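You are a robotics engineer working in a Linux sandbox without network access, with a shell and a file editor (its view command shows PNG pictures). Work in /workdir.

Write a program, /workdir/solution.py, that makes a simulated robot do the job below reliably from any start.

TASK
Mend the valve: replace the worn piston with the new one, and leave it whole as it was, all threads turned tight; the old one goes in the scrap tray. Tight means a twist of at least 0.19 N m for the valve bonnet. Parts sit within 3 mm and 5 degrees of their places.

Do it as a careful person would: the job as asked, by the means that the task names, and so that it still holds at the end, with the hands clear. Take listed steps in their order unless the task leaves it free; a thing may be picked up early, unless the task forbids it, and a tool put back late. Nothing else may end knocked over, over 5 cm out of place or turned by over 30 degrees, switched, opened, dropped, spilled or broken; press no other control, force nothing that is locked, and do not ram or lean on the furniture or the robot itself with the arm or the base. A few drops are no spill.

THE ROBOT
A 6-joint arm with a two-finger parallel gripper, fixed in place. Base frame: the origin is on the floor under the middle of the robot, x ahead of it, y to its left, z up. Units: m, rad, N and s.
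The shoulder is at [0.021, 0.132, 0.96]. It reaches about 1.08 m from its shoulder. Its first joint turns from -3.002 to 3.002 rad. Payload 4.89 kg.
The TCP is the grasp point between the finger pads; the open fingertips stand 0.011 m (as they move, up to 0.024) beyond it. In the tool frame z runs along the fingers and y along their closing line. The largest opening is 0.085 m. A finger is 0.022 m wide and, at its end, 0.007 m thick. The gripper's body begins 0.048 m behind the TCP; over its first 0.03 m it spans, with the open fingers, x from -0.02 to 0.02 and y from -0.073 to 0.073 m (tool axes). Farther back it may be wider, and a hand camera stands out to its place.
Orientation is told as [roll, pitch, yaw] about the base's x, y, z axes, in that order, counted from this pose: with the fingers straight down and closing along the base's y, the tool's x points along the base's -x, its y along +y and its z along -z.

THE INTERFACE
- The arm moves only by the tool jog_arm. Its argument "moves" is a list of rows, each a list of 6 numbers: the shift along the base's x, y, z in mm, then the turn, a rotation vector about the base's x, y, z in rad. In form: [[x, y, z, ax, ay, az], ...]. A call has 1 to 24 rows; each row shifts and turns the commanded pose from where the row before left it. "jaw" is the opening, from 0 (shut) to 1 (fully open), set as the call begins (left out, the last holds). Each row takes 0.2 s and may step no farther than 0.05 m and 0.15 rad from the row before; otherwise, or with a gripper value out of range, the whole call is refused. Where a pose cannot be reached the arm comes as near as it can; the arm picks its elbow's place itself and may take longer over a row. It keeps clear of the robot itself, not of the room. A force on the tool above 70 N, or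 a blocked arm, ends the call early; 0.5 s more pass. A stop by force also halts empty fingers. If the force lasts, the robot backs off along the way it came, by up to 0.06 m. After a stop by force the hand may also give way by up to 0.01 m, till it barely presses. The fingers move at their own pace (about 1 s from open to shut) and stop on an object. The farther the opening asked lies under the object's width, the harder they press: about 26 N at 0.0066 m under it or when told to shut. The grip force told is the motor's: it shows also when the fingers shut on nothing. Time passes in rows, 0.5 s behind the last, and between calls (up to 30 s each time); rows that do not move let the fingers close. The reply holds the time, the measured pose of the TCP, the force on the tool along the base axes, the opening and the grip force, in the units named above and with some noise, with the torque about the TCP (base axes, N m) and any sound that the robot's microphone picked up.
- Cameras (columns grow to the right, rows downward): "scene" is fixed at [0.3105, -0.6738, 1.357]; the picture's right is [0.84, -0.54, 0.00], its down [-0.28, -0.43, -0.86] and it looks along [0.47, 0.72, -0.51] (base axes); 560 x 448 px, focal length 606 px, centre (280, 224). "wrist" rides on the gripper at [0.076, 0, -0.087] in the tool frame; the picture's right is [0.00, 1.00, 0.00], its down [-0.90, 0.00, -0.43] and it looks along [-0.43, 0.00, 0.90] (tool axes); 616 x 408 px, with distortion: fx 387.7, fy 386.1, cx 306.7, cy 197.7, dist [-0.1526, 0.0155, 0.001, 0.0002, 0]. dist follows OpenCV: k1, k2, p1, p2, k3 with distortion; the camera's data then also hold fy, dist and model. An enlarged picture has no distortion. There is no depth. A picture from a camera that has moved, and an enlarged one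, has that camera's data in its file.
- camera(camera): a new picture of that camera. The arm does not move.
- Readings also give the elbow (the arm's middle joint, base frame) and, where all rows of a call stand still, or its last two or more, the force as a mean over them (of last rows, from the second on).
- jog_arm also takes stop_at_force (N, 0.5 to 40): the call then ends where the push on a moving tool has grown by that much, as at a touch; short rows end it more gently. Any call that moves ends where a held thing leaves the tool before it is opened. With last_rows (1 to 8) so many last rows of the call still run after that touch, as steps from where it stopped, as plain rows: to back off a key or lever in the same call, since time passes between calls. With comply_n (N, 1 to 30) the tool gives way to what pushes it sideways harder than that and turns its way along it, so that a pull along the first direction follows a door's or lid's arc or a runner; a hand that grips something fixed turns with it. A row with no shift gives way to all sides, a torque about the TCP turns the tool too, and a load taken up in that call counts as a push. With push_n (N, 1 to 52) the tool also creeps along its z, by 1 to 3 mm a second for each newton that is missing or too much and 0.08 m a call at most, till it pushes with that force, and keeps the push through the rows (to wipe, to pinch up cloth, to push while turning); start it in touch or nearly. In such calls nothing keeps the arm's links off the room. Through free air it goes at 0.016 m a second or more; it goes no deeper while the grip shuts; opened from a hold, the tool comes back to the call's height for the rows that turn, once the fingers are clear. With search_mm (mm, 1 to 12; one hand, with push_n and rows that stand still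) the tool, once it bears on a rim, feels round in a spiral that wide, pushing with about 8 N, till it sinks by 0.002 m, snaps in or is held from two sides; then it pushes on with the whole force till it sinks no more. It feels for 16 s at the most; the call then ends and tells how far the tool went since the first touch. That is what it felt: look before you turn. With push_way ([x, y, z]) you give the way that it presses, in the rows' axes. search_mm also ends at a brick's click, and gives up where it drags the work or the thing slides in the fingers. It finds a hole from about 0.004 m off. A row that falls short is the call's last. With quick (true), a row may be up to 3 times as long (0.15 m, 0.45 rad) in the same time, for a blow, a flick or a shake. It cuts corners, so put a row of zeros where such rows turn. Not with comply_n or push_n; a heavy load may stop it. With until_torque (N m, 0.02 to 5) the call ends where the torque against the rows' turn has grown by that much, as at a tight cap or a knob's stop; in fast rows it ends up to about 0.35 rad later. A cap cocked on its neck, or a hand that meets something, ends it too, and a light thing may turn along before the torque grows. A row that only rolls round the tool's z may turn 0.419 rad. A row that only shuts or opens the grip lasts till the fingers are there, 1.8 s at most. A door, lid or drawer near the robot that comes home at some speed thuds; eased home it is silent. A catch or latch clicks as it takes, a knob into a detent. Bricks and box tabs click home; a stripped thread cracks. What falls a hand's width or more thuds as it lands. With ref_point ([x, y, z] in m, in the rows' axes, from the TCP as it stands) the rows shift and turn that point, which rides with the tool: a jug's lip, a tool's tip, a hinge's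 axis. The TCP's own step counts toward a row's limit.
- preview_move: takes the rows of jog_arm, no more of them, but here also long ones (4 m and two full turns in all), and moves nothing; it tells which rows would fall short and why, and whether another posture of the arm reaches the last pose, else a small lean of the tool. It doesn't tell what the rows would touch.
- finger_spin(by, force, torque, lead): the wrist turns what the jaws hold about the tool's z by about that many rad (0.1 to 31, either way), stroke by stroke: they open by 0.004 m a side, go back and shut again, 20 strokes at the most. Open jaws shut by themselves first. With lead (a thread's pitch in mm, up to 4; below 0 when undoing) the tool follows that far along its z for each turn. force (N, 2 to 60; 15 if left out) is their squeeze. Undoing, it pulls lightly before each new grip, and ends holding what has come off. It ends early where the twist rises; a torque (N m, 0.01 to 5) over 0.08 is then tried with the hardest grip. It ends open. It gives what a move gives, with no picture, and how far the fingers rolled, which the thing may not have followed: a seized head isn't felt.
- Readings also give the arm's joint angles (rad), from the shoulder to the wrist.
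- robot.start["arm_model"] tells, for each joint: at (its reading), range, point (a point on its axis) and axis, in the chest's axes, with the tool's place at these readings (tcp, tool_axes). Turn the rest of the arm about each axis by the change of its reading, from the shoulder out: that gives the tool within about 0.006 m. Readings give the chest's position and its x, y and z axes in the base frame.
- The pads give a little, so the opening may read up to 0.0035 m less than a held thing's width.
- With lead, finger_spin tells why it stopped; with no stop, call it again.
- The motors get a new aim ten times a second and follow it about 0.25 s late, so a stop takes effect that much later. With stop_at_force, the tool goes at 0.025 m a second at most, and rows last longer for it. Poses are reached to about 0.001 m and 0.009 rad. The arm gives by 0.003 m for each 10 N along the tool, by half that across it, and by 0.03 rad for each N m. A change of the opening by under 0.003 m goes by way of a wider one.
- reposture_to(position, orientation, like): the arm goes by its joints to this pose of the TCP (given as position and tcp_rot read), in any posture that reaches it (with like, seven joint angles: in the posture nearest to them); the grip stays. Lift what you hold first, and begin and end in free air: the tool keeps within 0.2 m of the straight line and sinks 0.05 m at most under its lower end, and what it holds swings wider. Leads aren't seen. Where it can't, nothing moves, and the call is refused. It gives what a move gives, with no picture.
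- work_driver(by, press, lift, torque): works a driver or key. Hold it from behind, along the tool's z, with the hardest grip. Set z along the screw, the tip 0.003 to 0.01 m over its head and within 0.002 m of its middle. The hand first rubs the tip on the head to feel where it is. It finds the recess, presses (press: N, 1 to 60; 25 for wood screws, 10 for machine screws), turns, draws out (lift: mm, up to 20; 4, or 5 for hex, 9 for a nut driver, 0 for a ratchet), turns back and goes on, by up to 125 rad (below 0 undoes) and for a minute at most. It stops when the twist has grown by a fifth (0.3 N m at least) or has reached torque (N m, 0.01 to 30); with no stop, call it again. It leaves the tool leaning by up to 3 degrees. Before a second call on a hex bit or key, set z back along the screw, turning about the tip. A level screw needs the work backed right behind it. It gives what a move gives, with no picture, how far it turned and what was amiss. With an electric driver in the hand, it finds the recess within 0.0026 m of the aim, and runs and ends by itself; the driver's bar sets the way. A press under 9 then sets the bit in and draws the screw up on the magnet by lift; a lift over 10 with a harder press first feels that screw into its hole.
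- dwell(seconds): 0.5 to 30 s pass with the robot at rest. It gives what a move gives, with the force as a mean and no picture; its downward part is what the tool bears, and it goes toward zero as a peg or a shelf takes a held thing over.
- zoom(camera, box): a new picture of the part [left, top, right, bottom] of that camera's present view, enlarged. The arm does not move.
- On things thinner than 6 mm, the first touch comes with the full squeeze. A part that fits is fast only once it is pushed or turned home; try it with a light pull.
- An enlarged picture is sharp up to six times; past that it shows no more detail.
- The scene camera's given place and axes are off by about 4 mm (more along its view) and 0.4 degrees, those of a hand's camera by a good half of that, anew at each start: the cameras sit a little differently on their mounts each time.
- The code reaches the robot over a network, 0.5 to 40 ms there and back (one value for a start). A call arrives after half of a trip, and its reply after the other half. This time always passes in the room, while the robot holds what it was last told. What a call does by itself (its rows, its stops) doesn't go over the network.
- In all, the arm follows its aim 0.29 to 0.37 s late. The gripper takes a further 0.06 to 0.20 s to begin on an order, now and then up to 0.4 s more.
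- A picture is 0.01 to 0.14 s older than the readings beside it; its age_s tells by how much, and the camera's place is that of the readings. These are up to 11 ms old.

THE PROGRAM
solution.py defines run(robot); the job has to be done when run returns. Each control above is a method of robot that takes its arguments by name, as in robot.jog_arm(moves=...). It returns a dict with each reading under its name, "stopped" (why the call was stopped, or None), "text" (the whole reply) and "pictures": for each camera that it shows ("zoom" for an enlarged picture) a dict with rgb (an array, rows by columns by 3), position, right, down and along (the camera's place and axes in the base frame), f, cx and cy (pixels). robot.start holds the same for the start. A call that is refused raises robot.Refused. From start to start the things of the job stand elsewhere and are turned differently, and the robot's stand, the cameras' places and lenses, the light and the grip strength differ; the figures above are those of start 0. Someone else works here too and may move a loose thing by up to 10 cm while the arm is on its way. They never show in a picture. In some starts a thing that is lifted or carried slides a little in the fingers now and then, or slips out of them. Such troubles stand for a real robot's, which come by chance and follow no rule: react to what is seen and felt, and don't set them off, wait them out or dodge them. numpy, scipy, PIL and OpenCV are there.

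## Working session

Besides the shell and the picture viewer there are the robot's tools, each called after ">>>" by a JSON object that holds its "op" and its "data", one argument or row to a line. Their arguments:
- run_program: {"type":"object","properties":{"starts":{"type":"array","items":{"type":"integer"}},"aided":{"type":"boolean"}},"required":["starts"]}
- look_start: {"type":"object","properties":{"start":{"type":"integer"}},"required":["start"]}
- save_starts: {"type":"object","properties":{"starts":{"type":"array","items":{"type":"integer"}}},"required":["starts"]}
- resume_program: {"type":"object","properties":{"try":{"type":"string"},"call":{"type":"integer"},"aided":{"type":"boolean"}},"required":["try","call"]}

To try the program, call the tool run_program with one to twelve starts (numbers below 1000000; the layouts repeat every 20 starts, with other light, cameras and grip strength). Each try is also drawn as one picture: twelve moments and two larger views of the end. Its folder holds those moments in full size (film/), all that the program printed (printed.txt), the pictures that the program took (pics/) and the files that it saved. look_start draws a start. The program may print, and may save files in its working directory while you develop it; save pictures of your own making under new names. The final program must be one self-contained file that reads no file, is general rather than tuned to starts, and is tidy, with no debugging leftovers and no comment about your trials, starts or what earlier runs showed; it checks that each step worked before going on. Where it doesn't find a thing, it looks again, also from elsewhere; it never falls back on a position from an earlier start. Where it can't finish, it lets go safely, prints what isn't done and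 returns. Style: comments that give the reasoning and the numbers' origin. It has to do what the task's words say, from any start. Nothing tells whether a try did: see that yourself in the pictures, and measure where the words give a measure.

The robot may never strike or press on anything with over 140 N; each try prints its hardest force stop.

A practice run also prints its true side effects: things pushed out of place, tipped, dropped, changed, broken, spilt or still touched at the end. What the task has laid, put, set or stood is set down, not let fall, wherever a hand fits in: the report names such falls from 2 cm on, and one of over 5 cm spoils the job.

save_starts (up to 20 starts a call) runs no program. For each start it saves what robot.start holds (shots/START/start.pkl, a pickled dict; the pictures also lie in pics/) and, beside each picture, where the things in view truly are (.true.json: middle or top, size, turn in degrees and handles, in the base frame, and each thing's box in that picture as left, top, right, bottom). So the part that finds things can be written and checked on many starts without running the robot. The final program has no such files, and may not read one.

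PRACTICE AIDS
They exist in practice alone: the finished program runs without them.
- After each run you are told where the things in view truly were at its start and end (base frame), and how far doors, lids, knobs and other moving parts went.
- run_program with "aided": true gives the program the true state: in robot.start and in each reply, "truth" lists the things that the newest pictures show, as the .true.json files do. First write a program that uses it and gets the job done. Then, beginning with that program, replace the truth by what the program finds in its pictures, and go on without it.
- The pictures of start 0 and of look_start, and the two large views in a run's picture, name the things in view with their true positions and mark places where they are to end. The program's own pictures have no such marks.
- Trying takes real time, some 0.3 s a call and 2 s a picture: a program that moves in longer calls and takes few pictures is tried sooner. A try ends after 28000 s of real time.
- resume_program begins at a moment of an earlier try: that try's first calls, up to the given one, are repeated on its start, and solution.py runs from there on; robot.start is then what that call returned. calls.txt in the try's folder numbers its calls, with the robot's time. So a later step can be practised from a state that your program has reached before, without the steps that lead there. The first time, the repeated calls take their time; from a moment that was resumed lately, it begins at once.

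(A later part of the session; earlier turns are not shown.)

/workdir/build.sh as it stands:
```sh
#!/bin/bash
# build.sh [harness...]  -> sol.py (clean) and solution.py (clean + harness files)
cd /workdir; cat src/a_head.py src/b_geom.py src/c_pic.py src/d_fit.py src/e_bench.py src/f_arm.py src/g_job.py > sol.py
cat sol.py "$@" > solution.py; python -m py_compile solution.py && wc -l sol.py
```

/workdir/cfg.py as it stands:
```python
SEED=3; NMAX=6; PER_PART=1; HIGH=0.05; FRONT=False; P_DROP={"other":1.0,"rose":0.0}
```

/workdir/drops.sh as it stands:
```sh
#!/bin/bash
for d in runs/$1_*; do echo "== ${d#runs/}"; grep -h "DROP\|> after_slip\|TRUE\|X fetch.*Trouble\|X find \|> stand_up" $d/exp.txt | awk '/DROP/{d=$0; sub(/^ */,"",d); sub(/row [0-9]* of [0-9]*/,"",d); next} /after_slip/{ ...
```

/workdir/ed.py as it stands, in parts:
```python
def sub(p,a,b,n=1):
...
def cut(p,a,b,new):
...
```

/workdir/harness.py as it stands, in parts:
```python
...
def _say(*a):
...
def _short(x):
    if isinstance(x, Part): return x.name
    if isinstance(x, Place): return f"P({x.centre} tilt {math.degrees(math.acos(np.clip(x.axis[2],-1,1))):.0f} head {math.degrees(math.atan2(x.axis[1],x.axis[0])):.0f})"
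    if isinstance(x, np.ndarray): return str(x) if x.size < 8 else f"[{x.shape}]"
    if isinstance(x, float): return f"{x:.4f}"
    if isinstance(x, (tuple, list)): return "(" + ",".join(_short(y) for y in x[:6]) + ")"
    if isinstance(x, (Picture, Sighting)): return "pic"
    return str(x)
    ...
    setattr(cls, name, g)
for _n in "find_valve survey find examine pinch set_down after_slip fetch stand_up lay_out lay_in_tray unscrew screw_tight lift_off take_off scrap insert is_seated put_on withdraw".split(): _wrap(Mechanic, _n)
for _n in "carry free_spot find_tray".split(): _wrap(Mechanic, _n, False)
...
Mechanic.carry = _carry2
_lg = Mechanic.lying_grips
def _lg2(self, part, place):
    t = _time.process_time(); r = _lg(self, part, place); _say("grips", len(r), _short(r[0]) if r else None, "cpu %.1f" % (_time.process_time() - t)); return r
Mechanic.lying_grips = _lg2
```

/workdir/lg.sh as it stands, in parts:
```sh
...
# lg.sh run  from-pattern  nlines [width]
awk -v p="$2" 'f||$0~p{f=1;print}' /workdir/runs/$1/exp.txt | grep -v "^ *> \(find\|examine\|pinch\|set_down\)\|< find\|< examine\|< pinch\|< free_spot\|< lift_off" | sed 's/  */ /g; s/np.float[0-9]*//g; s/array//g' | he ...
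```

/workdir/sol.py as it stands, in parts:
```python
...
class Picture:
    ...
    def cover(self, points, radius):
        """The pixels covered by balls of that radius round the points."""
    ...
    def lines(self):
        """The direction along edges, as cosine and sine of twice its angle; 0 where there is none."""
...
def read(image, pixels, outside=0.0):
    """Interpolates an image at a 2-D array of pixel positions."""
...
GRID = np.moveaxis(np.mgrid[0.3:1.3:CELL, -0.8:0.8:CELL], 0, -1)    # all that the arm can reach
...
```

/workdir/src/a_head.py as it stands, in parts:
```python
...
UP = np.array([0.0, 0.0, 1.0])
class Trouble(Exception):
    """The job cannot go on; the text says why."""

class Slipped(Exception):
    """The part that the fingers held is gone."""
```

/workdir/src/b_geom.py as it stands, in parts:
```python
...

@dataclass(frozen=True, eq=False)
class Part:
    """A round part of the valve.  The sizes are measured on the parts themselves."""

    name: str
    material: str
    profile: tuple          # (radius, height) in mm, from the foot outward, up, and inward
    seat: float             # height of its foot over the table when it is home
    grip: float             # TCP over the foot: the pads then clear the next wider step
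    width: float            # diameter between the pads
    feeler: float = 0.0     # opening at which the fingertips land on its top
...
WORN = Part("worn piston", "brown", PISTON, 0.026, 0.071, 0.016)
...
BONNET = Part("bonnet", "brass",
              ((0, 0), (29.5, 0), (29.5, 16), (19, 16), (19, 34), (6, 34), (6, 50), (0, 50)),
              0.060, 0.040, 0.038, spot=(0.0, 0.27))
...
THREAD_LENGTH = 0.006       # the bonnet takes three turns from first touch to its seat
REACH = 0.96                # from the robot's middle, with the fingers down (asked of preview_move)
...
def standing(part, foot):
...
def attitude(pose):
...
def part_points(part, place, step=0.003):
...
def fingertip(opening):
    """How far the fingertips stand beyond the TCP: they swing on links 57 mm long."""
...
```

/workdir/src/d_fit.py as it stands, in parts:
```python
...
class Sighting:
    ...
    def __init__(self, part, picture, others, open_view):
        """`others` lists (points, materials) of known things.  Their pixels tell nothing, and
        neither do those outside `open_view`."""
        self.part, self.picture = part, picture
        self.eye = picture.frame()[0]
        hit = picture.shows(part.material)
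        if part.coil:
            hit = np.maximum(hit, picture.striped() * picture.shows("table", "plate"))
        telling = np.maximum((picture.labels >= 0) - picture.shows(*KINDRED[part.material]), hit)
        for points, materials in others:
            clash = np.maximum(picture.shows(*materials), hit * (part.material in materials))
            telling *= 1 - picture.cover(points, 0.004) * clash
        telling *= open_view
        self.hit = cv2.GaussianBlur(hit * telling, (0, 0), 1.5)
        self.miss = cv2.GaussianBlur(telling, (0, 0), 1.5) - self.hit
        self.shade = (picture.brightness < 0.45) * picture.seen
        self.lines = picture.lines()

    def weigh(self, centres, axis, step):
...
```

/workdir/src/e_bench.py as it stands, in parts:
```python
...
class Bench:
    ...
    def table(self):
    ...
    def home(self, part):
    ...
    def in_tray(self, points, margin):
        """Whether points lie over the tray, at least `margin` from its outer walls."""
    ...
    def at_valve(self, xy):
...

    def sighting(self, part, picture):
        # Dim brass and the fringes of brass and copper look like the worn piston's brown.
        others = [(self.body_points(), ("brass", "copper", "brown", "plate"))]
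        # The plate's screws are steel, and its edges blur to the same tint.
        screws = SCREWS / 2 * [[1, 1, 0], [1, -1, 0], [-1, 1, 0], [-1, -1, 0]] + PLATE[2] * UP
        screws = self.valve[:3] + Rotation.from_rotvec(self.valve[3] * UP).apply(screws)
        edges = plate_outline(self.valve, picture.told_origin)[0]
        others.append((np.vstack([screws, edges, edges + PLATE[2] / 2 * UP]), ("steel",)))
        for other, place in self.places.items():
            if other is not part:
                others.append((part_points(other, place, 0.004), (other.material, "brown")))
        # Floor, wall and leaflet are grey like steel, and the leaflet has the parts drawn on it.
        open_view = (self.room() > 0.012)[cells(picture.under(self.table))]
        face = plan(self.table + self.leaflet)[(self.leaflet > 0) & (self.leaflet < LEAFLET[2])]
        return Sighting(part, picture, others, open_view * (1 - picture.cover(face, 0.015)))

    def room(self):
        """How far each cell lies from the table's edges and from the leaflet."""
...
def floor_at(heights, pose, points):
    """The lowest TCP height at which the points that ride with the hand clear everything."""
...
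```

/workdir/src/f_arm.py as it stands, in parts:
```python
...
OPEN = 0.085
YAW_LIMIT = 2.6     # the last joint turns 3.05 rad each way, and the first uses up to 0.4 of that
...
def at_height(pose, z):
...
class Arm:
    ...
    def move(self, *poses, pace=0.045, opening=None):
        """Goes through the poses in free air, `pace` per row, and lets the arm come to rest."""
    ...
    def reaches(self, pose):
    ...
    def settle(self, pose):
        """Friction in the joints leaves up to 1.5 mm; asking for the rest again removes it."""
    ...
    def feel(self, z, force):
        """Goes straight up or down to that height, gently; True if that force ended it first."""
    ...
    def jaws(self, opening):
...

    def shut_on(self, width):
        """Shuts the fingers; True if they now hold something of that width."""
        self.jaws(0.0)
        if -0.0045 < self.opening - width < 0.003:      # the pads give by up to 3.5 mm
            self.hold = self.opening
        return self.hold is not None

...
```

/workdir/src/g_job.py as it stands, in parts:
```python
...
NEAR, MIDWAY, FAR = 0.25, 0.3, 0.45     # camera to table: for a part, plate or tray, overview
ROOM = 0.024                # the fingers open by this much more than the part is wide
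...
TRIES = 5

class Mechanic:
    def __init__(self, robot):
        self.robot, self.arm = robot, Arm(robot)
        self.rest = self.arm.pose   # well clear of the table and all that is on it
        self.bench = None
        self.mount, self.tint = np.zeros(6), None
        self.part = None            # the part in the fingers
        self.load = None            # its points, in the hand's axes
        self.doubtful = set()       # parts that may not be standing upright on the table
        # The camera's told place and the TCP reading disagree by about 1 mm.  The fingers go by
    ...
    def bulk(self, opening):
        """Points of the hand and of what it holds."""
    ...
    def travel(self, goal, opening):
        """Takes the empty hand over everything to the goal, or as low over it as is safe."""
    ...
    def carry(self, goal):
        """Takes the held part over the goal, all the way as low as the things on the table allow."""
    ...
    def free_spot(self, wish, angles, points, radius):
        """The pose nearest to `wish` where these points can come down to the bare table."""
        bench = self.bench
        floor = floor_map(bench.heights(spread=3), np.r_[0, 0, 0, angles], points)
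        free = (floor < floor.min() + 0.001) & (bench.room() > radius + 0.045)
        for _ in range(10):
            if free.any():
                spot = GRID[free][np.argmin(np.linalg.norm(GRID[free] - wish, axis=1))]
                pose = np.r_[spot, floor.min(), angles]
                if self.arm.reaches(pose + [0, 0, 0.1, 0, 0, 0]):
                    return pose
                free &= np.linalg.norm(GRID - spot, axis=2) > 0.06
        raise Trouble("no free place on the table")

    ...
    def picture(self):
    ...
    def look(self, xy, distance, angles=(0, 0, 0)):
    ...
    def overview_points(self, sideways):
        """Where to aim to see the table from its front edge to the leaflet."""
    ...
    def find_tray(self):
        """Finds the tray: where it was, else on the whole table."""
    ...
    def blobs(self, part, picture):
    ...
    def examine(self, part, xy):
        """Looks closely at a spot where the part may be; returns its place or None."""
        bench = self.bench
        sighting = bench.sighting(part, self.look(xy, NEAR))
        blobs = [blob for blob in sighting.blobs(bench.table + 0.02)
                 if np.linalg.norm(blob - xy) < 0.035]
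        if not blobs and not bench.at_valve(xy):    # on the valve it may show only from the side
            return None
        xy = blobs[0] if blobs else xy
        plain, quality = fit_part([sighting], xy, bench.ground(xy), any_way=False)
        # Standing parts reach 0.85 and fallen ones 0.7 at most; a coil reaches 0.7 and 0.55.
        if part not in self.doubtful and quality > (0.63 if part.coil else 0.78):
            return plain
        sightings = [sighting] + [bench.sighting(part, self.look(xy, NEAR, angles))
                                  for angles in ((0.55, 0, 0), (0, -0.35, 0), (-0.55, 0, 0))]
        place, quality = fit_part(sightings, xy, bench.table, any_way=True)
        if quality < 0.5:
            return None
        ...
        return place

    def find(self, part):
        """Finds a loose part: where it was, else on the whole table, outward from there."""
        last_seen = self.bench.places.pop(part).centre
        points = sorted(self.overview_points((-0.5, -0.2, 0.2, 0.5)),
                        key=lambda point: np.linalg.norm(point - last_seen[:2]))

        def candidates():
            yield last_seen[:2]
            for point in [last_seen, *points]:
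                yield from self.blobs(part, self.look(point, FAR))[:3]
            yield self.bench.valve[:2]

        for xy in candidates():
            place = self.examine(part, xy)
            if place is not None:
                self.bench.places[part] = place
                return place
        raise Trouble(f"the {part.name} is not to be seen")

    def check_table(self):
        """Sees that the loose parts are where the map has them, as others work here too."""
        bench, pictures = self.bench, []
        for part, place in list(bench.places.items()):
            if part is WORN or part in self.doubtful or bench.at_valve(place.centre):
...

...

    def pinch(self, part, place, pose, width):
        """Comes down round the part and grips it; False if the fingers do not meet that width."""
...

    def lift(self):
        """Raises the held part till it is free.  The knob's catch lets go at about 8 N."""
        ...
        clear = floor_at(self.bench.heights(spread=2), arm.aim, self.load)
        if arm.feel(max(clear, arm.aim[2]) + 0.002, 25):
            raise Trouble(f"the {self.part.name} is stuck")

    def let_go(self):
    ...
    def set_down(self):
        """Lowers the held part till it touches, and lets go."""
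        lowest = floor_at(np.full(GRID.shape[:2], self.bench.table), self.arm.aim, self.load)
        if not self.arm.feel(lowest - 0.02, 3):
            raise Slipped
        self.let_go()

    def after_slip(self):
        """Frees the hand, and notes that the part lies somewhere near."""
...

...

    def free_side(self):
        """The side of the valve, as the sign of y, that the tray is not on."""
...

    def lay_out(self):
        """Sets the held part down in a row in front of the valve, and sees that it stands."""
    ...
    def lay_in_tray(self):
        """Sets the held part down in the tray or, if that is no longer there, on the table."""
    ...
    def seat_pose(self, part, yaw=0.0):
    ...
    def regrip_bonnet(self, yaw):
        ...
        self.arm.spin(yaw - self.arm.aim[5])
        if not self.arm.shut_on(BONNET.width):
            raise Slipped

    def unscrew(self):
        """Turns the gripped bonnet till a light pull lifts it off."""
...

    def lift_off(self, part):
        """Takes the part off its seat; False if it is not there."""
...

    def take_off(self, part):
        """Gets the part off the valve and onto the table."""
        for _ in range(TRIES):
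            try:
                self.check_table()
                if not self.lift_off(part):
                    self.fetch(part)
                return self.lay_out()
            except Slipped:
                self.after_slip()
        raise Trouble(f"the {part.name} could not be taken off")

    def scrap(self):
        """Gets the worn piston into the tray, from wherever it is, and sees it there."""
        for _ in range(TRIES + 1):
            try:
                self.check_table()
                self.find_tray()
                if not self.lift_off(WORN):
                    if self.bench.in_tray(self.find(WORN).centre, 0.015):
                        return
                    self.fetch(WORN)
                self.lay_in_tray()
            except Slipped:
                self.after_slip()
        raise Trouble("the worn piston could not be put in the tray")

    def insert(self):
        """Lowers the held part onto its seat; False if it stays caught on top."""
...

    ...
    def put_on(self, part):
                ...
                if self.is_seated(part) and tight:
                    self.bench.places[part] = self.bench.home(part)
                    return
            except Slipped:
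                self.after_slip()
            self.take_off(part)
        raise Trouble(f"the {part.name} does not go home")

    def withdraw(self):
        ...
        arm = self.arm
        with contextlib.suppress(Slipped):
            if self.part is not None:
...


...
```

View /workdir/v/a.png

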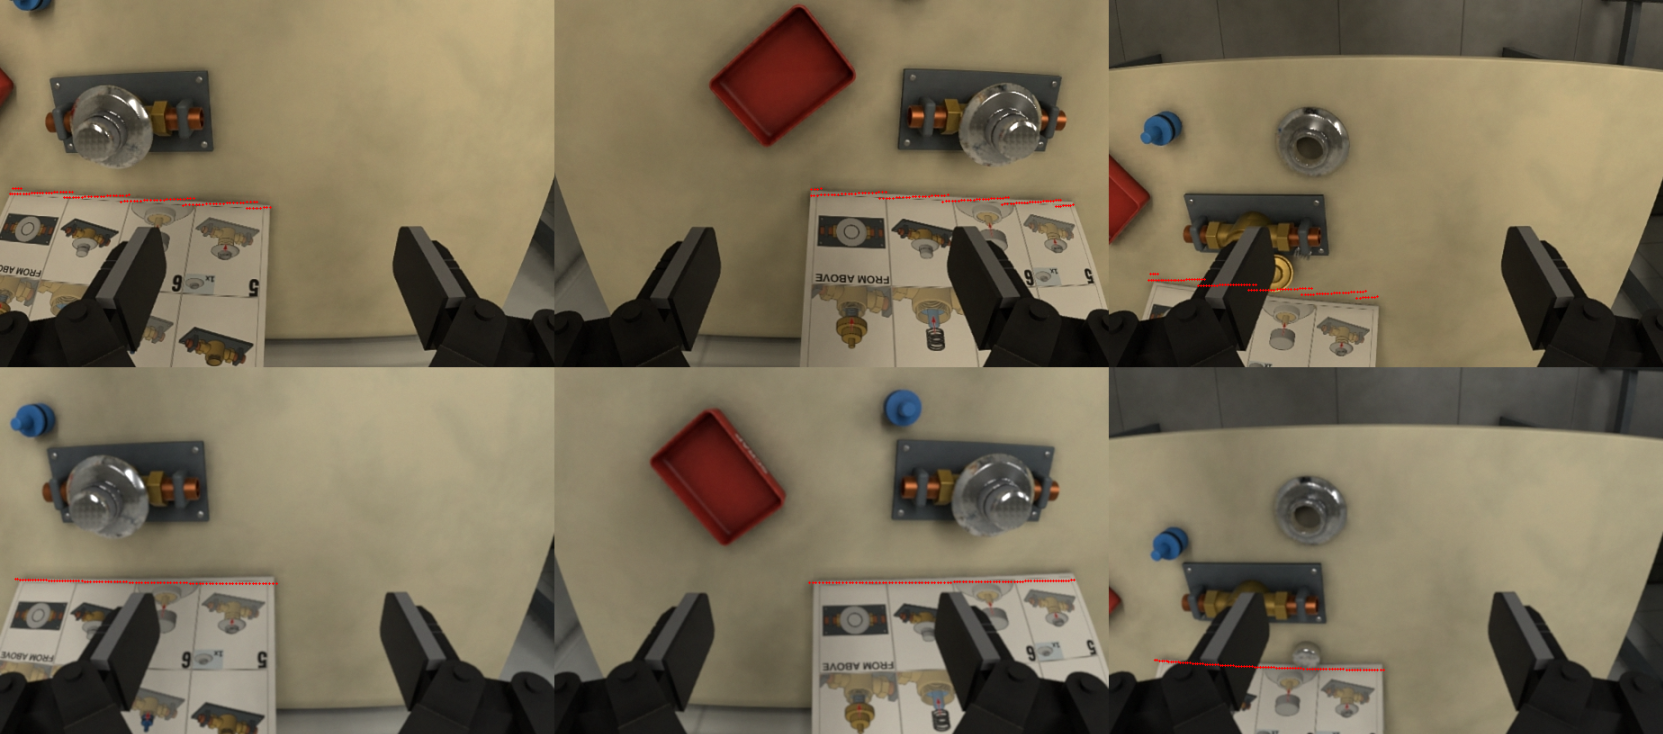

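```bash
cd /workdir && grep -n "DROP\|TRUE\|grips \|> pinch\|< pinch\|shut_on\|< feel\|!!\|X " runs/019_start113/exp.txt | tail -22 | sed 's/  */ /g; s/np.float[0-9]*//g' | cut -c1-200 | head -14; echo; grep -n "DROP\|TRUE\|grips \|> pinch\|< pinch\|shut_on\|< feel\|!!\|X " runs/019_start116/exp.txt | tail -12 | sed 's/  */ /g; s/np.float[0-9]*//g' | cut -c1-200; grep -h "calibrate 6" runs/019_start11[36]/exp.txt | cut -c1-80
```

```text
409: grips 55 ([ 0.6155 -0.0491 0.7684 0. 0.6981 -0.0194],0.0380,-0.6981) cpu 0.1
410: > pinch bonnet P([ 0.5995 -0.0488 0.76 ] tilt 119 head -1) [ 0.6155 -0.0491 0.7684 0. 0.6981 -0.0194] 0.0380
411: < feel 0.7684 8 = True | t884.3 p[ 0.6153 -0.049 0.7723 0. 0.677 -0.016 ] o0.0626 F[-3.0, -0.5, 0.9] Tz-0.01
412: < pinch = False | t885.8 p[ 0.615 -0.0484 0.8311 0.002 0.698 -0.014 ] o0.0626 F[-0.2, -0.2, 1.0] Tz-0.02
422: TRUE bonnet err mm [0.5 0.1 0.3] tilt 122 yaw -52.0
425: grips 55 ([ 0.6155 -0.0491 0.7686 0. 0.6981 -0.0166],0.0380,-0.6981) cpu 0.1
426: > pinch bonnet P([ 0.5995 -0.0489 0.7603] tilt 119 head -1) [ 0.6155 -0.0491 0.7686 0. 0.6981 -0.0166] 0.0380
427: < feel 0.7686 8 = True | t927.0 p[ 0.6161 -0.0498 0.7746 -0.004 0.688 -0.021 ] o0.0622 F[0.4, 0.3, -0.8] Tz0.01
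428: < pinch = False | t928.5 p[ 0.6158 -0.0528 0.8342 -0.003 0.693 -0.021 ] o0.0622 F[0.1, 1.0, 0.0] Tz0.0
438: TRUE bonnet err mm [0.6 0. 0.2] tilt 122 yaw -52.0
441: grips 55 ([ 0.6157 -0.0495 0.7686 0. 0.6981 -0.0336],0.0380,-0.6981) cpu 0.1
442: > pinch bonnet P([ 0.5996 -0.049 0.7602] tilt 118 head -2) [ 0.6157 -0.0495 0.7686 0. 0.6981 -0.0336] 0.0380
443: < feel 0.7686 8 = True | t968.0 p[ 0.6151 -0.0493 0.7739 0.007 0.688 -0.028 ] o0.0625 F[-1.6, -0.8, 0.5] Tz-0.01
444: < pinch = False | t969.4 p[ 0.6152 -0.0469 0.8346 0.007 0.693 -0.028 ] o0.0625 F[-0.2, -0.3, 0.8] Tz0.0

241: < shut_on 0.0590 = True | t540.9 p[ 0.7148 -0.0546 0.7866 -0.005 0.669 0.126 ] o0.0576 F[-6.4, 0.6, 9.1] Tz0.03
242: < pinch = True | t540.9 p[ 0.7148 -0.0546 0.7866 -0.005 0.669 0.126 ] o0.0576 F[-6.4, 0.6, 9.1] Tz0.03
243: !! ['stops so far: 2, the hardest at 93 N', 'stopped in row 1: the force on the tool passed its limit at 75 N (the readings are from after the stop); the commanded pose is now the measured one'] 
244: < feel 0.7886 25 = True | t541.5 p[ 0.7152 -0.0543 0.7844 -0.007 0.67 0.126 ] o0.0576 F[-4.9, -0.1, 5.7] Tz0.03
245: X stand_up Trouble('the bonnet is stuck') | t541.5 p[ 0.7152 -0.0543 0.7844 -0.007 0.67 0.126 ] o0.0576 F[-4.9, -0.1, 5.7] Tz0.03
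246: X fetch Trouble('the bonnet is stuck') | t541.5 p[ 0.7152 -0.0543 0.7844 -0.007 0.67 0.126 ] o0.0576 F[-4.9, -0.1, 5.7] Tz0.03
247:X take_off Trouble('the bonnet is stuck') | t541.5 p[ 0.7152 -0.0543 0.7844 -0.007 0.67 0.126 ] o0.0576 F[-4.9, -0.1, 5.7] Tz0.03
250: !! ['stops so far: 2, the hardest at 93 N'] | t542.2 p[ 0.7175 -0.0548 0.7791 -0.003 0.686 0.127 ] o0.0576 F[0.3, 0.6, -1.0] Tz0.02
251: < feel 0.7590 3 = True | t542.2 p[ 0.7175 -0.0548 0.7791 -0.003 0.686 0.127 ] o0.0576 F[0.3, 0.6, -1.0] Tz0.02
252: !! ['stops so far: 2, the hardest at 93 N'] | t543.4 p[ 0.7175 -0.0548 0.7799 -0.004 0.691 0.129 ] o0.0773 F[0.0, 0.6, 0.8] Tz0.01
253: !! ['stops so far: 2, the hardest at 93 N'] | t544.4 p[ 0.7175 -0.0548 0.78 -0.004 0.691 0.129 ] o0.0852 F[0.2, 0.5, -0.5] Tz-0.01
254: !! ['stops so far: 2, the hardest at 93 N'] | t548.4 p[ 0.57 -0.206 1.0974 0.002 0.021 0.004 ] o0.0852 F[-0.7, 0.5, 0.1] Tz-0.05
  calibrate 6 (array([ 0.7402, -0.0502,  0.7403,  0.0041]), array([ 0.0039,  0.0
  calibrate 6 (array([ 0.8401, -0.0501,  0.7407, -0.0005]), array([ 0.0005,  0.0
```

```bash
cd /workdir && cp -r src src_bak1 && cat > e1.py <<'E'
from ed import *
# --- masks
sub('e_bench.py','(self.room() > 0.012)','(self.room() > 0.007)')
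sub('e_bench.py','picture.cover(face, 0.015)','picture.cover(face, 0.007)')
sub('d_fit.py','        self.lines = picture.lines()\n','        self.lines = picture.lines() * open_view[..., None].astype(np.float32)\n')
sub('e_bench.py','''    def sighting(self''','''    def on_seat(self, part):
        place = self.places[part]
        return place.upright and math.dist(place.centre, self.home(part).centre) < 0.01

    def sighting(self''')
# --- free spot
sub('g_job.py','''(bench.room() > radius + 0.045)
''','''(bench.room() > radius + 0.045)
        free &= np.linalg.norm(GRID, axis=2) < REACH - 0.02
''')
# --- examine
sub('g_job.py','''        sightings = [sighting] + [bench.sighting(part, self.look(xy, NEAR, angles))
                                  for angles in ((0.55, 0, 0), (0, -0.35, 0), (-0.55, 0, 0))]
''','''        # Seen along the pipe, a part on the valve would not stand out from it.
        pitch, turn = (-0.45, 0.8) if bench.at_valve(xy) else (-0.3, 1.57)
        sightings = [sighting] + [bench.sighting(part, self.look(xy, NEAR, (0, pitch, yaw)))
                                  for yaw in (turn, 0, -turn)]
''')
cut('g_job.py','    def find(self, part):','    def check_table','''    def find(self, part):
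        """Finds a loose part: where it was, else on the whole table, outward from there."""
        bench = self.bench
        last_seen = bench.places.pop(part).centre[:2]
        points = sorted(self.overview_points((-0.5, -0.2, 0.2, 0.5)),
                        key=lambda point: math.dist(point, last_seen))

        def candidates():
            yield last_seen
            for point in [last_seen, *points]:
                yield from self.blobs(part, self.look(point, FAR))[:3]
            yield bench.valve[:2]

        place = next(filter(None, (self.examine(part, xy) for xy in candidates())), None)
        if place is None:
            if part not in self.doubtful or math.dist(last_seen, bench.valve[:2]) > 0.12:
                raise Trouble(f"the {part.name} is not to be seen")
            # Brass on brass and steel on steel hardly show, so the fingers have to try the seat.
            place = bench.home(part)
        bench.places[part] = place
        return place

''')
sub('g_job.py','''        if arm.feel(max(clear, arm.aim[2]) + 0.002, 25):
            raise Trouble(f"the {self.part.name} is stuck")
''','''        if arm.feel(max(clear, arm.aim[2]) + 0.002, 25):
            raise Mishap("is caught")
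''')
cut('g_job.py','    def after_slip(self):','    def free_side','''    def recover(self, mishap):
        """Frees the hand, and notes that the part lies somewhere near."""
        arm, part = self.arm, self.part
        arm.hold, self.part = None, None
        arm.jaws(0.0)
        if arm.opening > 0.004:     # it is still between the fingers, and must not fall
            arm.feel(self.bench.table + 0.025, 3)
        print(f"the {part.name} {mishap}")
        self.doubtful.add(part)
        self.bench.places[part] = standing(part, np.r_[arm.pose[:2], self.bench.table])
        arm.jaws(min(arm.opening + 0.02, OPEN))
        arm.move(at_height(arm.aim, max(arm.aim[2] + 0.03, self.bench.table + 0.15)))
        self.robot.dwell(seconds=4)     # a round part may still be rolling

    def fetch(self, part):
        """Grips a part upright, wherever it is.  One that has fallen over is stood up first."""
        bench, arm, failed = self.bench, self.arm, []

        def untried(grip):
            return all((np.abs(grip.pose - pose) > [0.015] * 3 + [0.3] * 3).any() for pose in failed)

        for _ in range(2 * TRIES):
            if part in self.doubtful or not bench.on_seat(part):
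                self.find(part)
            place, seated = bench.places[part], bench.on_seat(part)
            if seated:
                place, grips = bench.home(part), self.seat_grips(part)
            else:
                grips = self.upright_grips(part, place) + self.leaning_grips(part, place)
            grip = next((grip for grip in filter(untried, grips) if arm.reaches(grip.pose)), None)
            if grip is None:
                break
            if not self.pinch(part, place, grip):
                failed.append(grip.pose)
                self.doubtful.add(part)
                continue
            if seated and part is BONNET:
                self.unscrew()
            self.lift()
            if grip.end is None:
                return
            self.stand_up(grip)
        raise Trouble(f"the {part.name} cannot be gripped")

    def seat_grips(self, part):
        """Ways to grip a part on its seat.  A bonnet that fell back rests on its thread's start."""
        rise = THREAD_LENGTH * (part is BONNET and part in self.doubtful)
        tcp = self.seat_pose(part)[:3] + rise * UP
        return [Grip(np.r_[tcp, 0, 0, yaw], part.width) for yaw in (0, 1.57, -0.8, 0.8)]

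    def upright_grips(self, part, place):
        """Ways to grip a standing part from straight above, the roomiest first."""
        tcp = place.centre + (part.grip - part.height / 2) * UP
        heights, points = self.bench.heights(spread=1, without=part), self.bulk(part.width + ROOM)
        poses = [np.r_[tcp, 0, 0, yaw] for yaw in (0, 0.5, -0.5, 1, -1, 1.57, -1.57)]
        poses.sort(key=lambda pose: max(floor_at(heights, pose, points), tcp[2] - 0.001))
        return [Grip(pose, part.width) for pose in poses if place.upright]

    def leaning_grips(self, part, place):
        """Ways to grip a part that has fallen over or is too far off, the best first."""
        heights = self.bench.heights(spread=1, without=part)
        body = part_points(part, place, 0.002)
        heading = math.atan2(place.axis[1], place.axis[0])
        yaws = (heading + np.arange(12) * math.pi / 6 + math.pi) % (2 * math.pi) - math.pi
        rated = []
        for yaw in yaws[np.abs(yaws) < YAW_LIMIT]:
            axis = Rotation.from_rotvec(-yaw * UP).apply(place.axis)
            if abs(axis[1]) < 0.15:             # by its sides: pitching the hand stands it up
                lean = math.atan2(axis[0], axis[2])
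                lean -= 2 * math.pi * (lean > 2.6)      # upside down, either way round will do
                levels = np.arange(0.004, part.height, 0.004)
            elif abs(axis[1]) > 0.8:            # by its ends: this only gets it out of a corner
                lean, levels = None, [part.height / 2]
            else:
                continue
            for pitch in np.radians(np.arange(-40, 41, 10)):
                ways = [self.rate_grip(part, place, body, heights, level, (0, pitch, yaw), lean)
                        for level in levels]
                rated.append(min(ways, key=lambda way: way[0]))
        return [grip for _, grip in sorted(rated, key=lambda way: way[0]) if grip is not None]

    def rate_grip(self, part, place, body, heights, level, angles, lean):
        """The cost of a grip at that level of the part's axis, and the grip (None if it won't do)."""
        turn, pitch = Rotation.from_euler("xyz", angles), angles[1]
        point = place.centre + (level - part.height / 2) * place.axis
        load = turn.inv().apply(body - point)
        # The fingertips reach 7 mm past that point.
        between = load[(np.abs(load[:, 0]) < 0.012) & (load[:, 2] > -0.007)]
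        width = 2 * np.abs(between[:, 1]).max(initial=0.0)
        if not 0.012 < width < OPEN - 0.012:
            return math.inf, None
        rise = (fingertip(width) - 0.007) * UP
        pose = np.r_[point + turn.apply(rise), angles]
        points = np.vstack([self.bulk(width), self.bulk(width + ROOM)])
        blocked = floor_at(heights, pose, points) + 0.001 - pose[2]
        cost = 0.1 * abs(pitch) + 0.02 * abs(angles[2])
        if lean is None:
            return cost + 200 * max(blocked, 0) + 2, Grip(pose, width, pitch, slack=0.02)

        pressed = between[np.abs(between[:, 1]) > width / 2 - 0.0005]
        if np.abs(pressed[:, [0, 2]].mean(axis=0)).max() > 0.009:
            return math.inf, None       # held by the pads' edges only
        # At a pitch of -40 degrees the camera comes near the table, at 62 the wrist.
        end = np.clip(pitch - lean, math.radians(-40), math.radians(62))
        ending = Rotation.from_rotvec([0, end, 0])
        spare = ending.apply(load - rise)[:, 2].min() - ending.apply(points)[:, 2].min()
        # A long line of contact near the part's middle keeps it from swinging.
        hold = np.ptp(pressed @ turn.inv().apply(place.axis)) - abs(level - part.height / 2)
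        cost += 200 * max(blocked, spare + 0.001, 0) + abs(lean + end - pitch) - 20 * hold
        return cost, Grip(pose, width, end)

    def stand_up(self, grip):
        """Turns the held part toward upright, by up to 100 degrees, and sets it down in the open."""
        print(f"standing the {self.part.name} up")
        self.doubtful.add(self.part)
        # The wrist leans sideways and away from the valve: no link then nears the table.
        angles = (0, grip.end, self.free_side() * math.pi / 2)
        wish = self.bench.valve[:2] + [-0.11, 0.25 * self.free_side()]
        self.carry(self.free_spot(wish, angles, self.bulk(grip.width + ROOM), self.part.radius))
        self.set_down()

''')
cut('g_job.py','    def pinch(self','    def lift(self)','''    def pinch(self, part, place, grip):
        """Comes down round the part and grips it; False if the fingers do not meet its width."""
        arm, pose, opening = self.arm, grip.pose, min(grip.width + ROOM, OPEN)
        # The fingers stop over the part and feel their way down from there.
        over = part_points(part, place)[:, 2].max() + fingertip(opening) + 0.01
        self.travel(at_height(pose, max(over, pose[2])), opening)
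        arm.settle(at_height(pose, arm.aim[2]))
        if not arm.feel(pose[2], 8):
            arm.settle(pose)
            if arm.shut_on(grip.width, grip.slack):
                self.part = part
                self.load = attitude(pose).inv().apply(part_points(part, place) - pose[:3])
                del self.bench.places[part]
                return True
            arm.jaws(opening)
        arm.move(at_height(arm.aim, arm.aim[2] + 0.06))
        return False

''')
sub('g_job.py','''class Mechanic:
''','''@dataclass
class Grip:
    pose: np.ndarray
    width: float
    end: float | None = None    # the pitch to set the part down at, unless it is gripped for use
    slack: float = 0.003        # by how much the part may turn out wider or thinner


class Mechanic:
''')
sub('f_arm.py','''    def shut_on(self, width):''','''    def shut_on(self, width, slack=0.003):''')
sub('f_arm.py','''        if -0.0045 < self.opening - width < 0.003:      # the pads give by up to 3.5 mm
''','''        if -slack - 0.0015 < self.opening - width < slack:      # the pads give a little
''')
sub('f_arm.py','raise Slipped','raise Mishap("slipped")')
sub('a_head.py','''class Slipped(Exception):
    """The part that the fingers held is gone."""''','''class Mishap(Exception):
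    """The part in the fingers is no longer held as it should be; the text says what it did."""''')
sub('g_job.py','''        if not self.arm.feel(lowest - 0.02, 3):
            raise Slipped''','''        if not self.arm.feel(lowest - 0.02, 3):
            raise Mishap("is gone")''')
sub('g_job.py','''        if not self.arm.shut_on(BONNET.width):
            raise Slipped''','''        if not self.arm.shut_on(BONNET.width):
            raise Mishap("has shifted")''')
cut('g_job.py','    def lift_off(self','    def insert(self','''    def take_off(self, part):
        """Gets the part onto the table, from its seat or from wherever it has fallen."""
        for _ in range(TRIES):
            try:
                self.check_table()
                self.fetch(part)
                return self.lay_out()
            except Mishap as mishap:
                self.recover(mishap)
        raise Trouble(f"the {part.name} could not be taken off")

    def scrap(self):
        """Gets the worn piston into the tray, from wherever it is, and sees it there."""
        bench = self.bench
        for _ in range(TRIES + 1):
            try:
                self.check_table()
                self.find_tray()
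                if not bench.on_seat(WORN) and bench.in_tray(self.find(WORN).centre, 0.015):
                    return
                self.fetch(WORN)
                self.lay_in_tray()
            except Mishap as mishap:
                self.recover(mishap)
        raise Trouble("the worn piston could not be put in the tray")

''')
sub('g_job.py','''                    self.bench.places[part] = self.bench.home(part)
                    return
            except Slipped:
                self.after_slip()
''','''                    self.bench.places[part] = self.bench.home(part)
                    return
                self.doubtful.add(part)
            except Mishap as mishap:
                self.recover(mishap)
''')
sub('g_job.py','contextlib.suppress(Slipped)','contextlib.suppress(Mishap)')
E
python e1.py && grep -n "Slipped\|after_slip\|lying_grips\|lift_off" src/*.py
sed -i 's/after_slip fetch stand_up/recover fetch stand_up/; s/ lift_off take_off/ take_off/; s/_lg = Mechanic.lying_grips/_lg = Mechanic.leaning_grips/; s/^Mechanic.lying_grips/Mechanic.leaning_grips/' harness.py
python - <<'E'
s=open('/workdir/harness.py').read()
s=s.replace('''    if isinstance(x, Part): return x.name
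''','''    if isinstance(x, Part): return x.name
    if isinstance(x, Grip): return f"G({np.round(x.pose,3)} w{x.width:.3f} end {x.end if x.end is None else round(float(x.end),2)} s{x.slack})"
''').replace('''_say("grips", len(r), _short(r[0]) if r else None, "cpu %.1f" % (_time.process_time() - t)); return r''','''place.upright or _say("grips", len(r), _short(r[0]) if r else None, "cpu %.1f" % (_time.process_time() - t)); return r''')
open('/workdir/harness.py','w').write(s)
s=open('/workdir/inject.py').read().replace('raise Slipped','raise Mishap("slipped")'); open('/workdir/inject.py','w').write(s)
s=open('/workdir/drops.sh').read().replace('after_slip','recover'); open('/workdir/drops.sh','w').write(s)
s=open('/workdir/nat.py').read().replace('after_slip','recover'); open('/workdir/nat.py','w').write(s)
E
./build.sh harness.py
```

```text
1488 sol.py
```

```bash
cd /workdir && echo 'SEED=4; NMAX=5; PER_PART=1; HIGH=0.045; FRONT=False; P_DROP={"other":0.6,"rose":0.2}' > cfg.py && ./build.sh harness.py cfg.py inject.py
```

```text
1488 sol.py
```

>>> {"op": "run_program", "data": {
  "starts": [0,1,2,3,4,5,6,7,9,10,14,19],
  "aided": true
}}

```text
start 0: the program ran to its end; ended at 1217 s after 687 calls; force stops 0; side effects: none; picture: runs/024_start0/film.png
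truly, at the start (base frame, m): new piston middle [0.694, -0.01, 0.771], turned 69.0 degrees; chrome rose middle [0.79, 0.1, 0.821], turned -90.0 degrees; push knob middle [0.79, 0.1, 0.848], turned -90.0 degrees; scrap top [0.782, -0.239, 0.744], turned -145.0 degrees
truly, at the end (base frame, m): chrome rose middle [0.79, 0.1, 0.821], turned -90.0 degrees; push knob middle [0.79, 0.1, 0.848], turned -144.0 degrees; worn piston middle [0.756, -0.249, 0.775], turned -18.0 degrees; scrap top [0.782, -0.239, 0.744], turned -145.0 degrees
the knob slipped
standing the knob up
the bonnet slipped
standing the bonnet up
standing the bonnet up
the spring slipped
the worn piston slipped
standing the worn piston up
standing the worn piston up
The valve is mended.
robot time 1216.5 real 1978 pics 95

start 1: the program ran to its end; ended at 1312 s after 757 calls; force stops 0; side effects: none; picture: runs/024_start1/film.png
truly, at the start (base frame, m): new piston middle [0.73, -0.154, 0.771], turned 53.0 degrees; chrome rose middle [0.84, 0.0, 0.821], turned -90.0 degrees; push knob middle [0.84, 0.0, 0.848], turned -90.0 degrees; scrap top [0.906, -0.233, 0.744], turned -79.0 degrees
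truly, at the end (base frame, m): new piston middle [0.73, -0.154, 0.771], turned 53.0 degrees; valve spring middle [0.841, 0.0, 0.813], turned -90.0 degrees; chrome rose middle [0.705, 0.102, 0.754], turned -90.0 degrees; valve bonnet middle [1.024, 0.007, 0.778], turned -130.0 degrees; push knob middle [0.751, 0.252, 0.752], turned 68.0 degrees; worn piston middle [0.84, 0.0, 0.797], turned -90.0 degrees; scrap top [0.906, -0.233, 0.744], turned -79.0 degrees
the knob slipped
standing the knob up
standing the knob up
standing the knob up
the bonnet slipped
Stopped: the bonnet cannot be gripped.  Not done: take off the bonnet, take off the spring, put the worn piston in the tray, fit the new piston, fit the spring, fit the bonnet, fit the rose, fit the knob, check the tray.
robot time 1312.4 real 2332 pics 162

start 2: the program ran to its end; ended at 1758 s after 999 calls; force stops 0; side effects: none; picture: runs/024_start2/film.png
truly, at the start (base frame, m): new piston middle [0.619, -0.257, 0.771], turned -77.0 degrees; chrome rose middle [0.79, -0.1, 0.821], turned -90.0 degrees; push knob middle [0.79, -0.1, 0.848], turned -90.0 degrees; scrap top [0.799, -0.346, 0.744], turned -92.0 degrees
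truly, at the end (base frame, m): chrome rose middle [0.789, -0.1, 0.821], turned -90.0 degrees; push knob middle [0.79, -0.1, 0.848], turned -90.0 degrees; worn piston middle [0.802, -0.314, 0.775], turned 7.0 degrees; scrap top [0.8, -0.346, 0.744], turned -92.0 degrees
the knob slipped
the bonnet slipped
standing the bonnet up
standing the bonnet up
the spring slipped
standing the spring up
standing the spring up
standing the spring up
standing the spring up
standing the spring up
standing the spring up
the worn piston slipped
standing the worn piston up
standing the worn piston up
the new piston slipped
standing the new piston up
The valve is mended.
robot time 1757.5 real 2833 pics 156

start 3: the program ran to its end; ended at 1191 s after 697 calls; force stops 0; side effects: none; picture: runs/024_start3/film.png
truly, at the start (base frame, m): new piston middle [0.55, -0.158, 0.771], turned 104.0 degrees; chrome rose middle [0.74, -0.05, 0.821], turned -90.0 degrees; push knob middle [0.74, -0.05, 0.848], turned -90.0 degrees; scrap top [0.703, -0.313, 0.744], turned -55.0 degrees
truly, at the end (base frame, m): chrome rose middle [0.74, -0.05, 0.821], turned -90.0 degrees; push knob middle [0.74, -0.05, 0.848], turned -87.0 degrees; worn piston middle [0.684, -0.29, 0.775], turned -90.0 degrees; scrap top [0.703, -0.313, 0.744], turned -55.0 degrees
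the knob slipped
the bonnet slipped
standing the bonnet up
standing the bonnet up
the new piston slipped
standing the new piston up
standing the new piston up
the spring slipped
standing the spring up
The valve is mended.
robot time 1191.1 real 1880 pics 97

start 4: the program ran to its end; ended at 1171 s after 679 calls; force stops 0; side effects: none; picture: runs/024_start4/film.png
truly, at the start (base frame, m): new piston middle [0.593, -0.254, 0.771], turned 83.0 degrees; chrome rose middle [0.74, -0.05, 0.821], turned -90.0 degrees; push knob middle [0.74, -0.05, 0.848], turned -90.0 degrees; scrap top [0.792, -0.329, 0.744], turned 91.0 degrees
truly, at the end (base frame, m): chrome rose middle [0.74, -0.05, 0.821], turned -94.0 degrees; push knob middle [0.74, -0.05, 0.848], turned -79.0 degrees; worn piston middle [0.783, -0.294, 0.775], turned -5.0 degrees; scrap top [0.792, -0.329, 0.744], turned 91.0 degrees
the knob slipped
the bonnet slipped
standing the bonnet up
the worn piston slipped
standing the worn piston up
the spring slipped
the spring slipped
The valve is mended.
robot time 1171.0 real 1885 pics 99

start 5: the program ran to its end; ended at 1242 s after 732 calls; force stops 0; side effects: none; picture: runs/024_start5/film.png
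truly, at the start (base frame, m): new piston middle [0.623, -0.25, 0.771], turned 89.0 degrees; chrome rose middle [0.74, 0.05, 0.821], turned -90.0 degrees; push knob middle [0.74, 0.05, 0.848], turned -90.0 degrees; scrap top [0.747, -0.2, 0.744], turned -72.0 degrees
truly, at the end (base frame, m): chrome rose middle [0.74, 0.051, 0.821], turned -87.0 degrees; push knob middle [0.74, 0.05, 0.848], turned -85.0 degrees; worn piston middle [0.73, -0.175, 0.775], turned 78.0 degrees; scrap top [0.747, -0.202, 0.744], turned -72.0 degrees
the bonnet slipped
standing the bonnet up
the spring slipped
the worn piston slipped
standing the worn piston up
the new piston slipped
standing the new piston up
the rose slipped
The valve is mended.
robot time 1241.8 real 1974 pics 104

start 6: the program ran to its end; ended at 393 s after 224 calls; force stops 0; side effects: none; picture: runs/024_start6/film.png
truly, at the start (base frame, m): new piston middle [0.781, -0.023, 0.771], turned -118.0 degrees; chrome rose middle [0.89, 0.05, 0.821], turned -90.0 degrees; push knob middle [0.89, 0.05, 0.848], turned -90.0 degrees; scrap top [0.853, -0.173, 0.744], turned -96.0 degrees
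truly, at the end (base frame, m): new piston middle [0.781, -0.023, 0.771], turned -118.0 degrees; chrome rose middle [0.882, 0.049, 0.833], turned -89.0 degrees; valve bonnet middle [0.89, 0.05, 0.825], turned -90.0 degrees; push knob middle [0.8, 0.301, 0.752], turned 168.0 degrees; scrap top [0.853, -0.173, 0.744], turned -96.0 degrees
the knob slipped
standing the knob up
standing the knob up
standing the knob up
the rose slipped
Stopped: the rose cannot be gripped.  Not done: take off the rose, take off the bonnet, take off the spring, put the worn piston in the tray, fit the new piston, fit the spring, fit the bonnet, fit the rose, fit the knob, check the tray.
robot time 392.7 real 820 pics 39

start 7: the program ran to its end; ended at 673 s after 623 calls; force stops 0; side effects: none; picture: runs/024_start7/film.png
truly, at the start (base frame, m): new piston middle [0.677, -0.068, 0.771], turned -36.0 degrees; chrome rose middle [0.79, -0.1, 0.821], turned -90.0 degrees; push knob middle [0.79, -0.1, 0.848], turned -90.0 degrees; scrap top [0.896, -0.342, 0.744], turned -77.0 degrees
truly, at the end (base frame, m): new piston middle [0.677, -0.068, 0.771], turned -36.0 degrees; chrome rose middle [0.79, -0.1, 0.821], turned -90.0 degrees; valve bonnet middle [0.79, -0.1, 0.825], turned -90.0 degrees; push knob middle [0.893, -0.085, 0.764], turned -100.0 degrees; scrap top [0.896, -0.342, 0.744], turned -77.0 degrees
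the knob slipped
Stopped: the knob cannot be gripped.  Not done: take off the knob, take off the rose, take off the bonnet, take off the spring, put the worn piston in the tray, fit the new piston, fit the spring, fit the bonnet, fit the rose, fit the knob, check the tray.
robot time 673.0 real 1299 pics 121

start 9: the program ran to its end; ended at 1723 s after 1137 calls; force stops 0; side effects: none; picture: runs/024_start9/film.png
truly, at the start (base frame, m): new piston middle [0.659, -0.201, 0.771], turned -56.0 degrees; chrome rose middle [0.84, -0.05, 0.821], turned -90.0 degrees; push knob middle [0.84, -0.05, 0.848], turned -90.0 degrees; scrap top [0.854, -0.364, 0.744], turned -79.0 degrees
truly, at the end (base frame, m): chrome rose middle [0.84, -0.05, 0.821], turned -87.0 degrees; push knob middle [0.84, -0.05, 0.848], turned -124.0 degrees; worn piston middle [0.841, -0.342, 0.775], turned -114.0 degrees; scrap top [0.854, -0.367, 0.744], turned -80.0 degrees
the worn piston slipped
standing the worn piston up
the new piston slipped
standing the new piston up
the spring slipped
the bonnet slipped
the bonnet slipped
the knob slipped
standing the knob up
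standing the knob up
the knob slipped
The valve is mended.
robot time 1722.6 real 2754 pics 164

start 10: the program ran to its end; ended at 1269 s after 727 calls; force stops 0; side effects: none; picture: runs/024_start10/film.png
truly, at the start (base frame, m): new piston middle [0.523, -0.107, 0.771], turned -158.0 degrees; chrome rose middle [0.69, 0.0, 0.821], turned -90.0 degrees; push knob middle [0.69, 0.0, 0.848], turned -90.0 degrees; scrap top [0.644, -0.262, 0.744], turned 128.0 degrees
truly, at the end (base frame, m): chrome rose middle [0.69, -0.001, 0.821], turned -89.0 degrees; push knob middle [0.69, 0.0, 0.848], turned -69.0 degrees; worn piston middle [0.64, -0.199, 0.778], turned -89.0 degrees; scrap top [0.645, -0.261, 0.744], turned 128.0 degrees
the bonnet slipped
standing the bonnet up
standing the bonnet up
the spring slipped
the worn piston slipped
the new piston slipped
standing the new piston up
standing the new piston up
the knob slipped
The valve is mended.
robot time 1269.1 real 2145 pics 109

start 14: the program ran to its end; ended at 622 s after 416 calls; force stops 0; side effects: none; picture: runs/024_start14/film.png
truly, at the start (base frame, m): new piston middle [0.562, -0.167, 0.771], turned -105.0 degrees; chrome rose middle [0.74, 0.05, 0.821], turned -90.0 degrees; push knob middle [0.74, 0.05, 0.848], turned -90.0 degrees; scrap top [0.89, -0.204, 0.744], turned -76.0 degrees
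truly, at the end (base frame, m): chrome rose middle [0.741, 0.05, 0.821], turned -90.0 degrees; push knob middle [0.74, 0.05, 0.848], turned -91.0 degrees; worn piston middle [0.874, -0.178, 0.775], turned -90.0 degrees; scrap top [0.89, -0.204, 0.744], turned -76.0 degrees; scrap tray middle [0.89, -0.204, 0.757], turned -76.0 degrees
the knob slipped
The valve is mended.
robot time 622.5 real 909 pics 49

start 19: the program ran to its end; ended at 707 s after 447 calls; force stops 0; side effects: none; picture: runs/024_start19/film.png
truly, at the start (base frame, m): new piston middle [0.72, -0.186, 0.771], turned -8.0 degrees; chrome rose middle [0.89, -0.1, 0.821], turned -90.0 degrees; push knob middle [0.89, -0.1, 0.848], turned -90.0 degrees; scrap top [0.829, -0.344, 0.744], turned -58.0 degrees
truly, at the end (base frame, m): new piston middle [0.72, -0.186, 0.771], turned -8.0 degrees; valve spring middle [0.89, -0.1, 0.813], turned -59.0 degrees; chrome rose middle [0.757, 0.0, 0.754], turned -90.0 degrees; valve bonnet middle [1.027, -0.089, 0.764], turned -48.0 degrees; push knob middle [0.802, 0.15, 0.752], turned -90.0 degrees; worn piston middle [0.891, -0.1, 0.797], turned -91.0 degrees; scrap top [0.829, -0.344, 0.744], turned -58.0 degrees
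the bonnet slipped
Stopped: the bonnet cannot be gripped.  Not done: take off the bonnet, take off the spring, put the worn piston in the tray, fit the new piston, fit the spring, fit the bonnet, fit the rose, fit the knob, check the tray.
robot time 707.2 real 1315 pics 100
```

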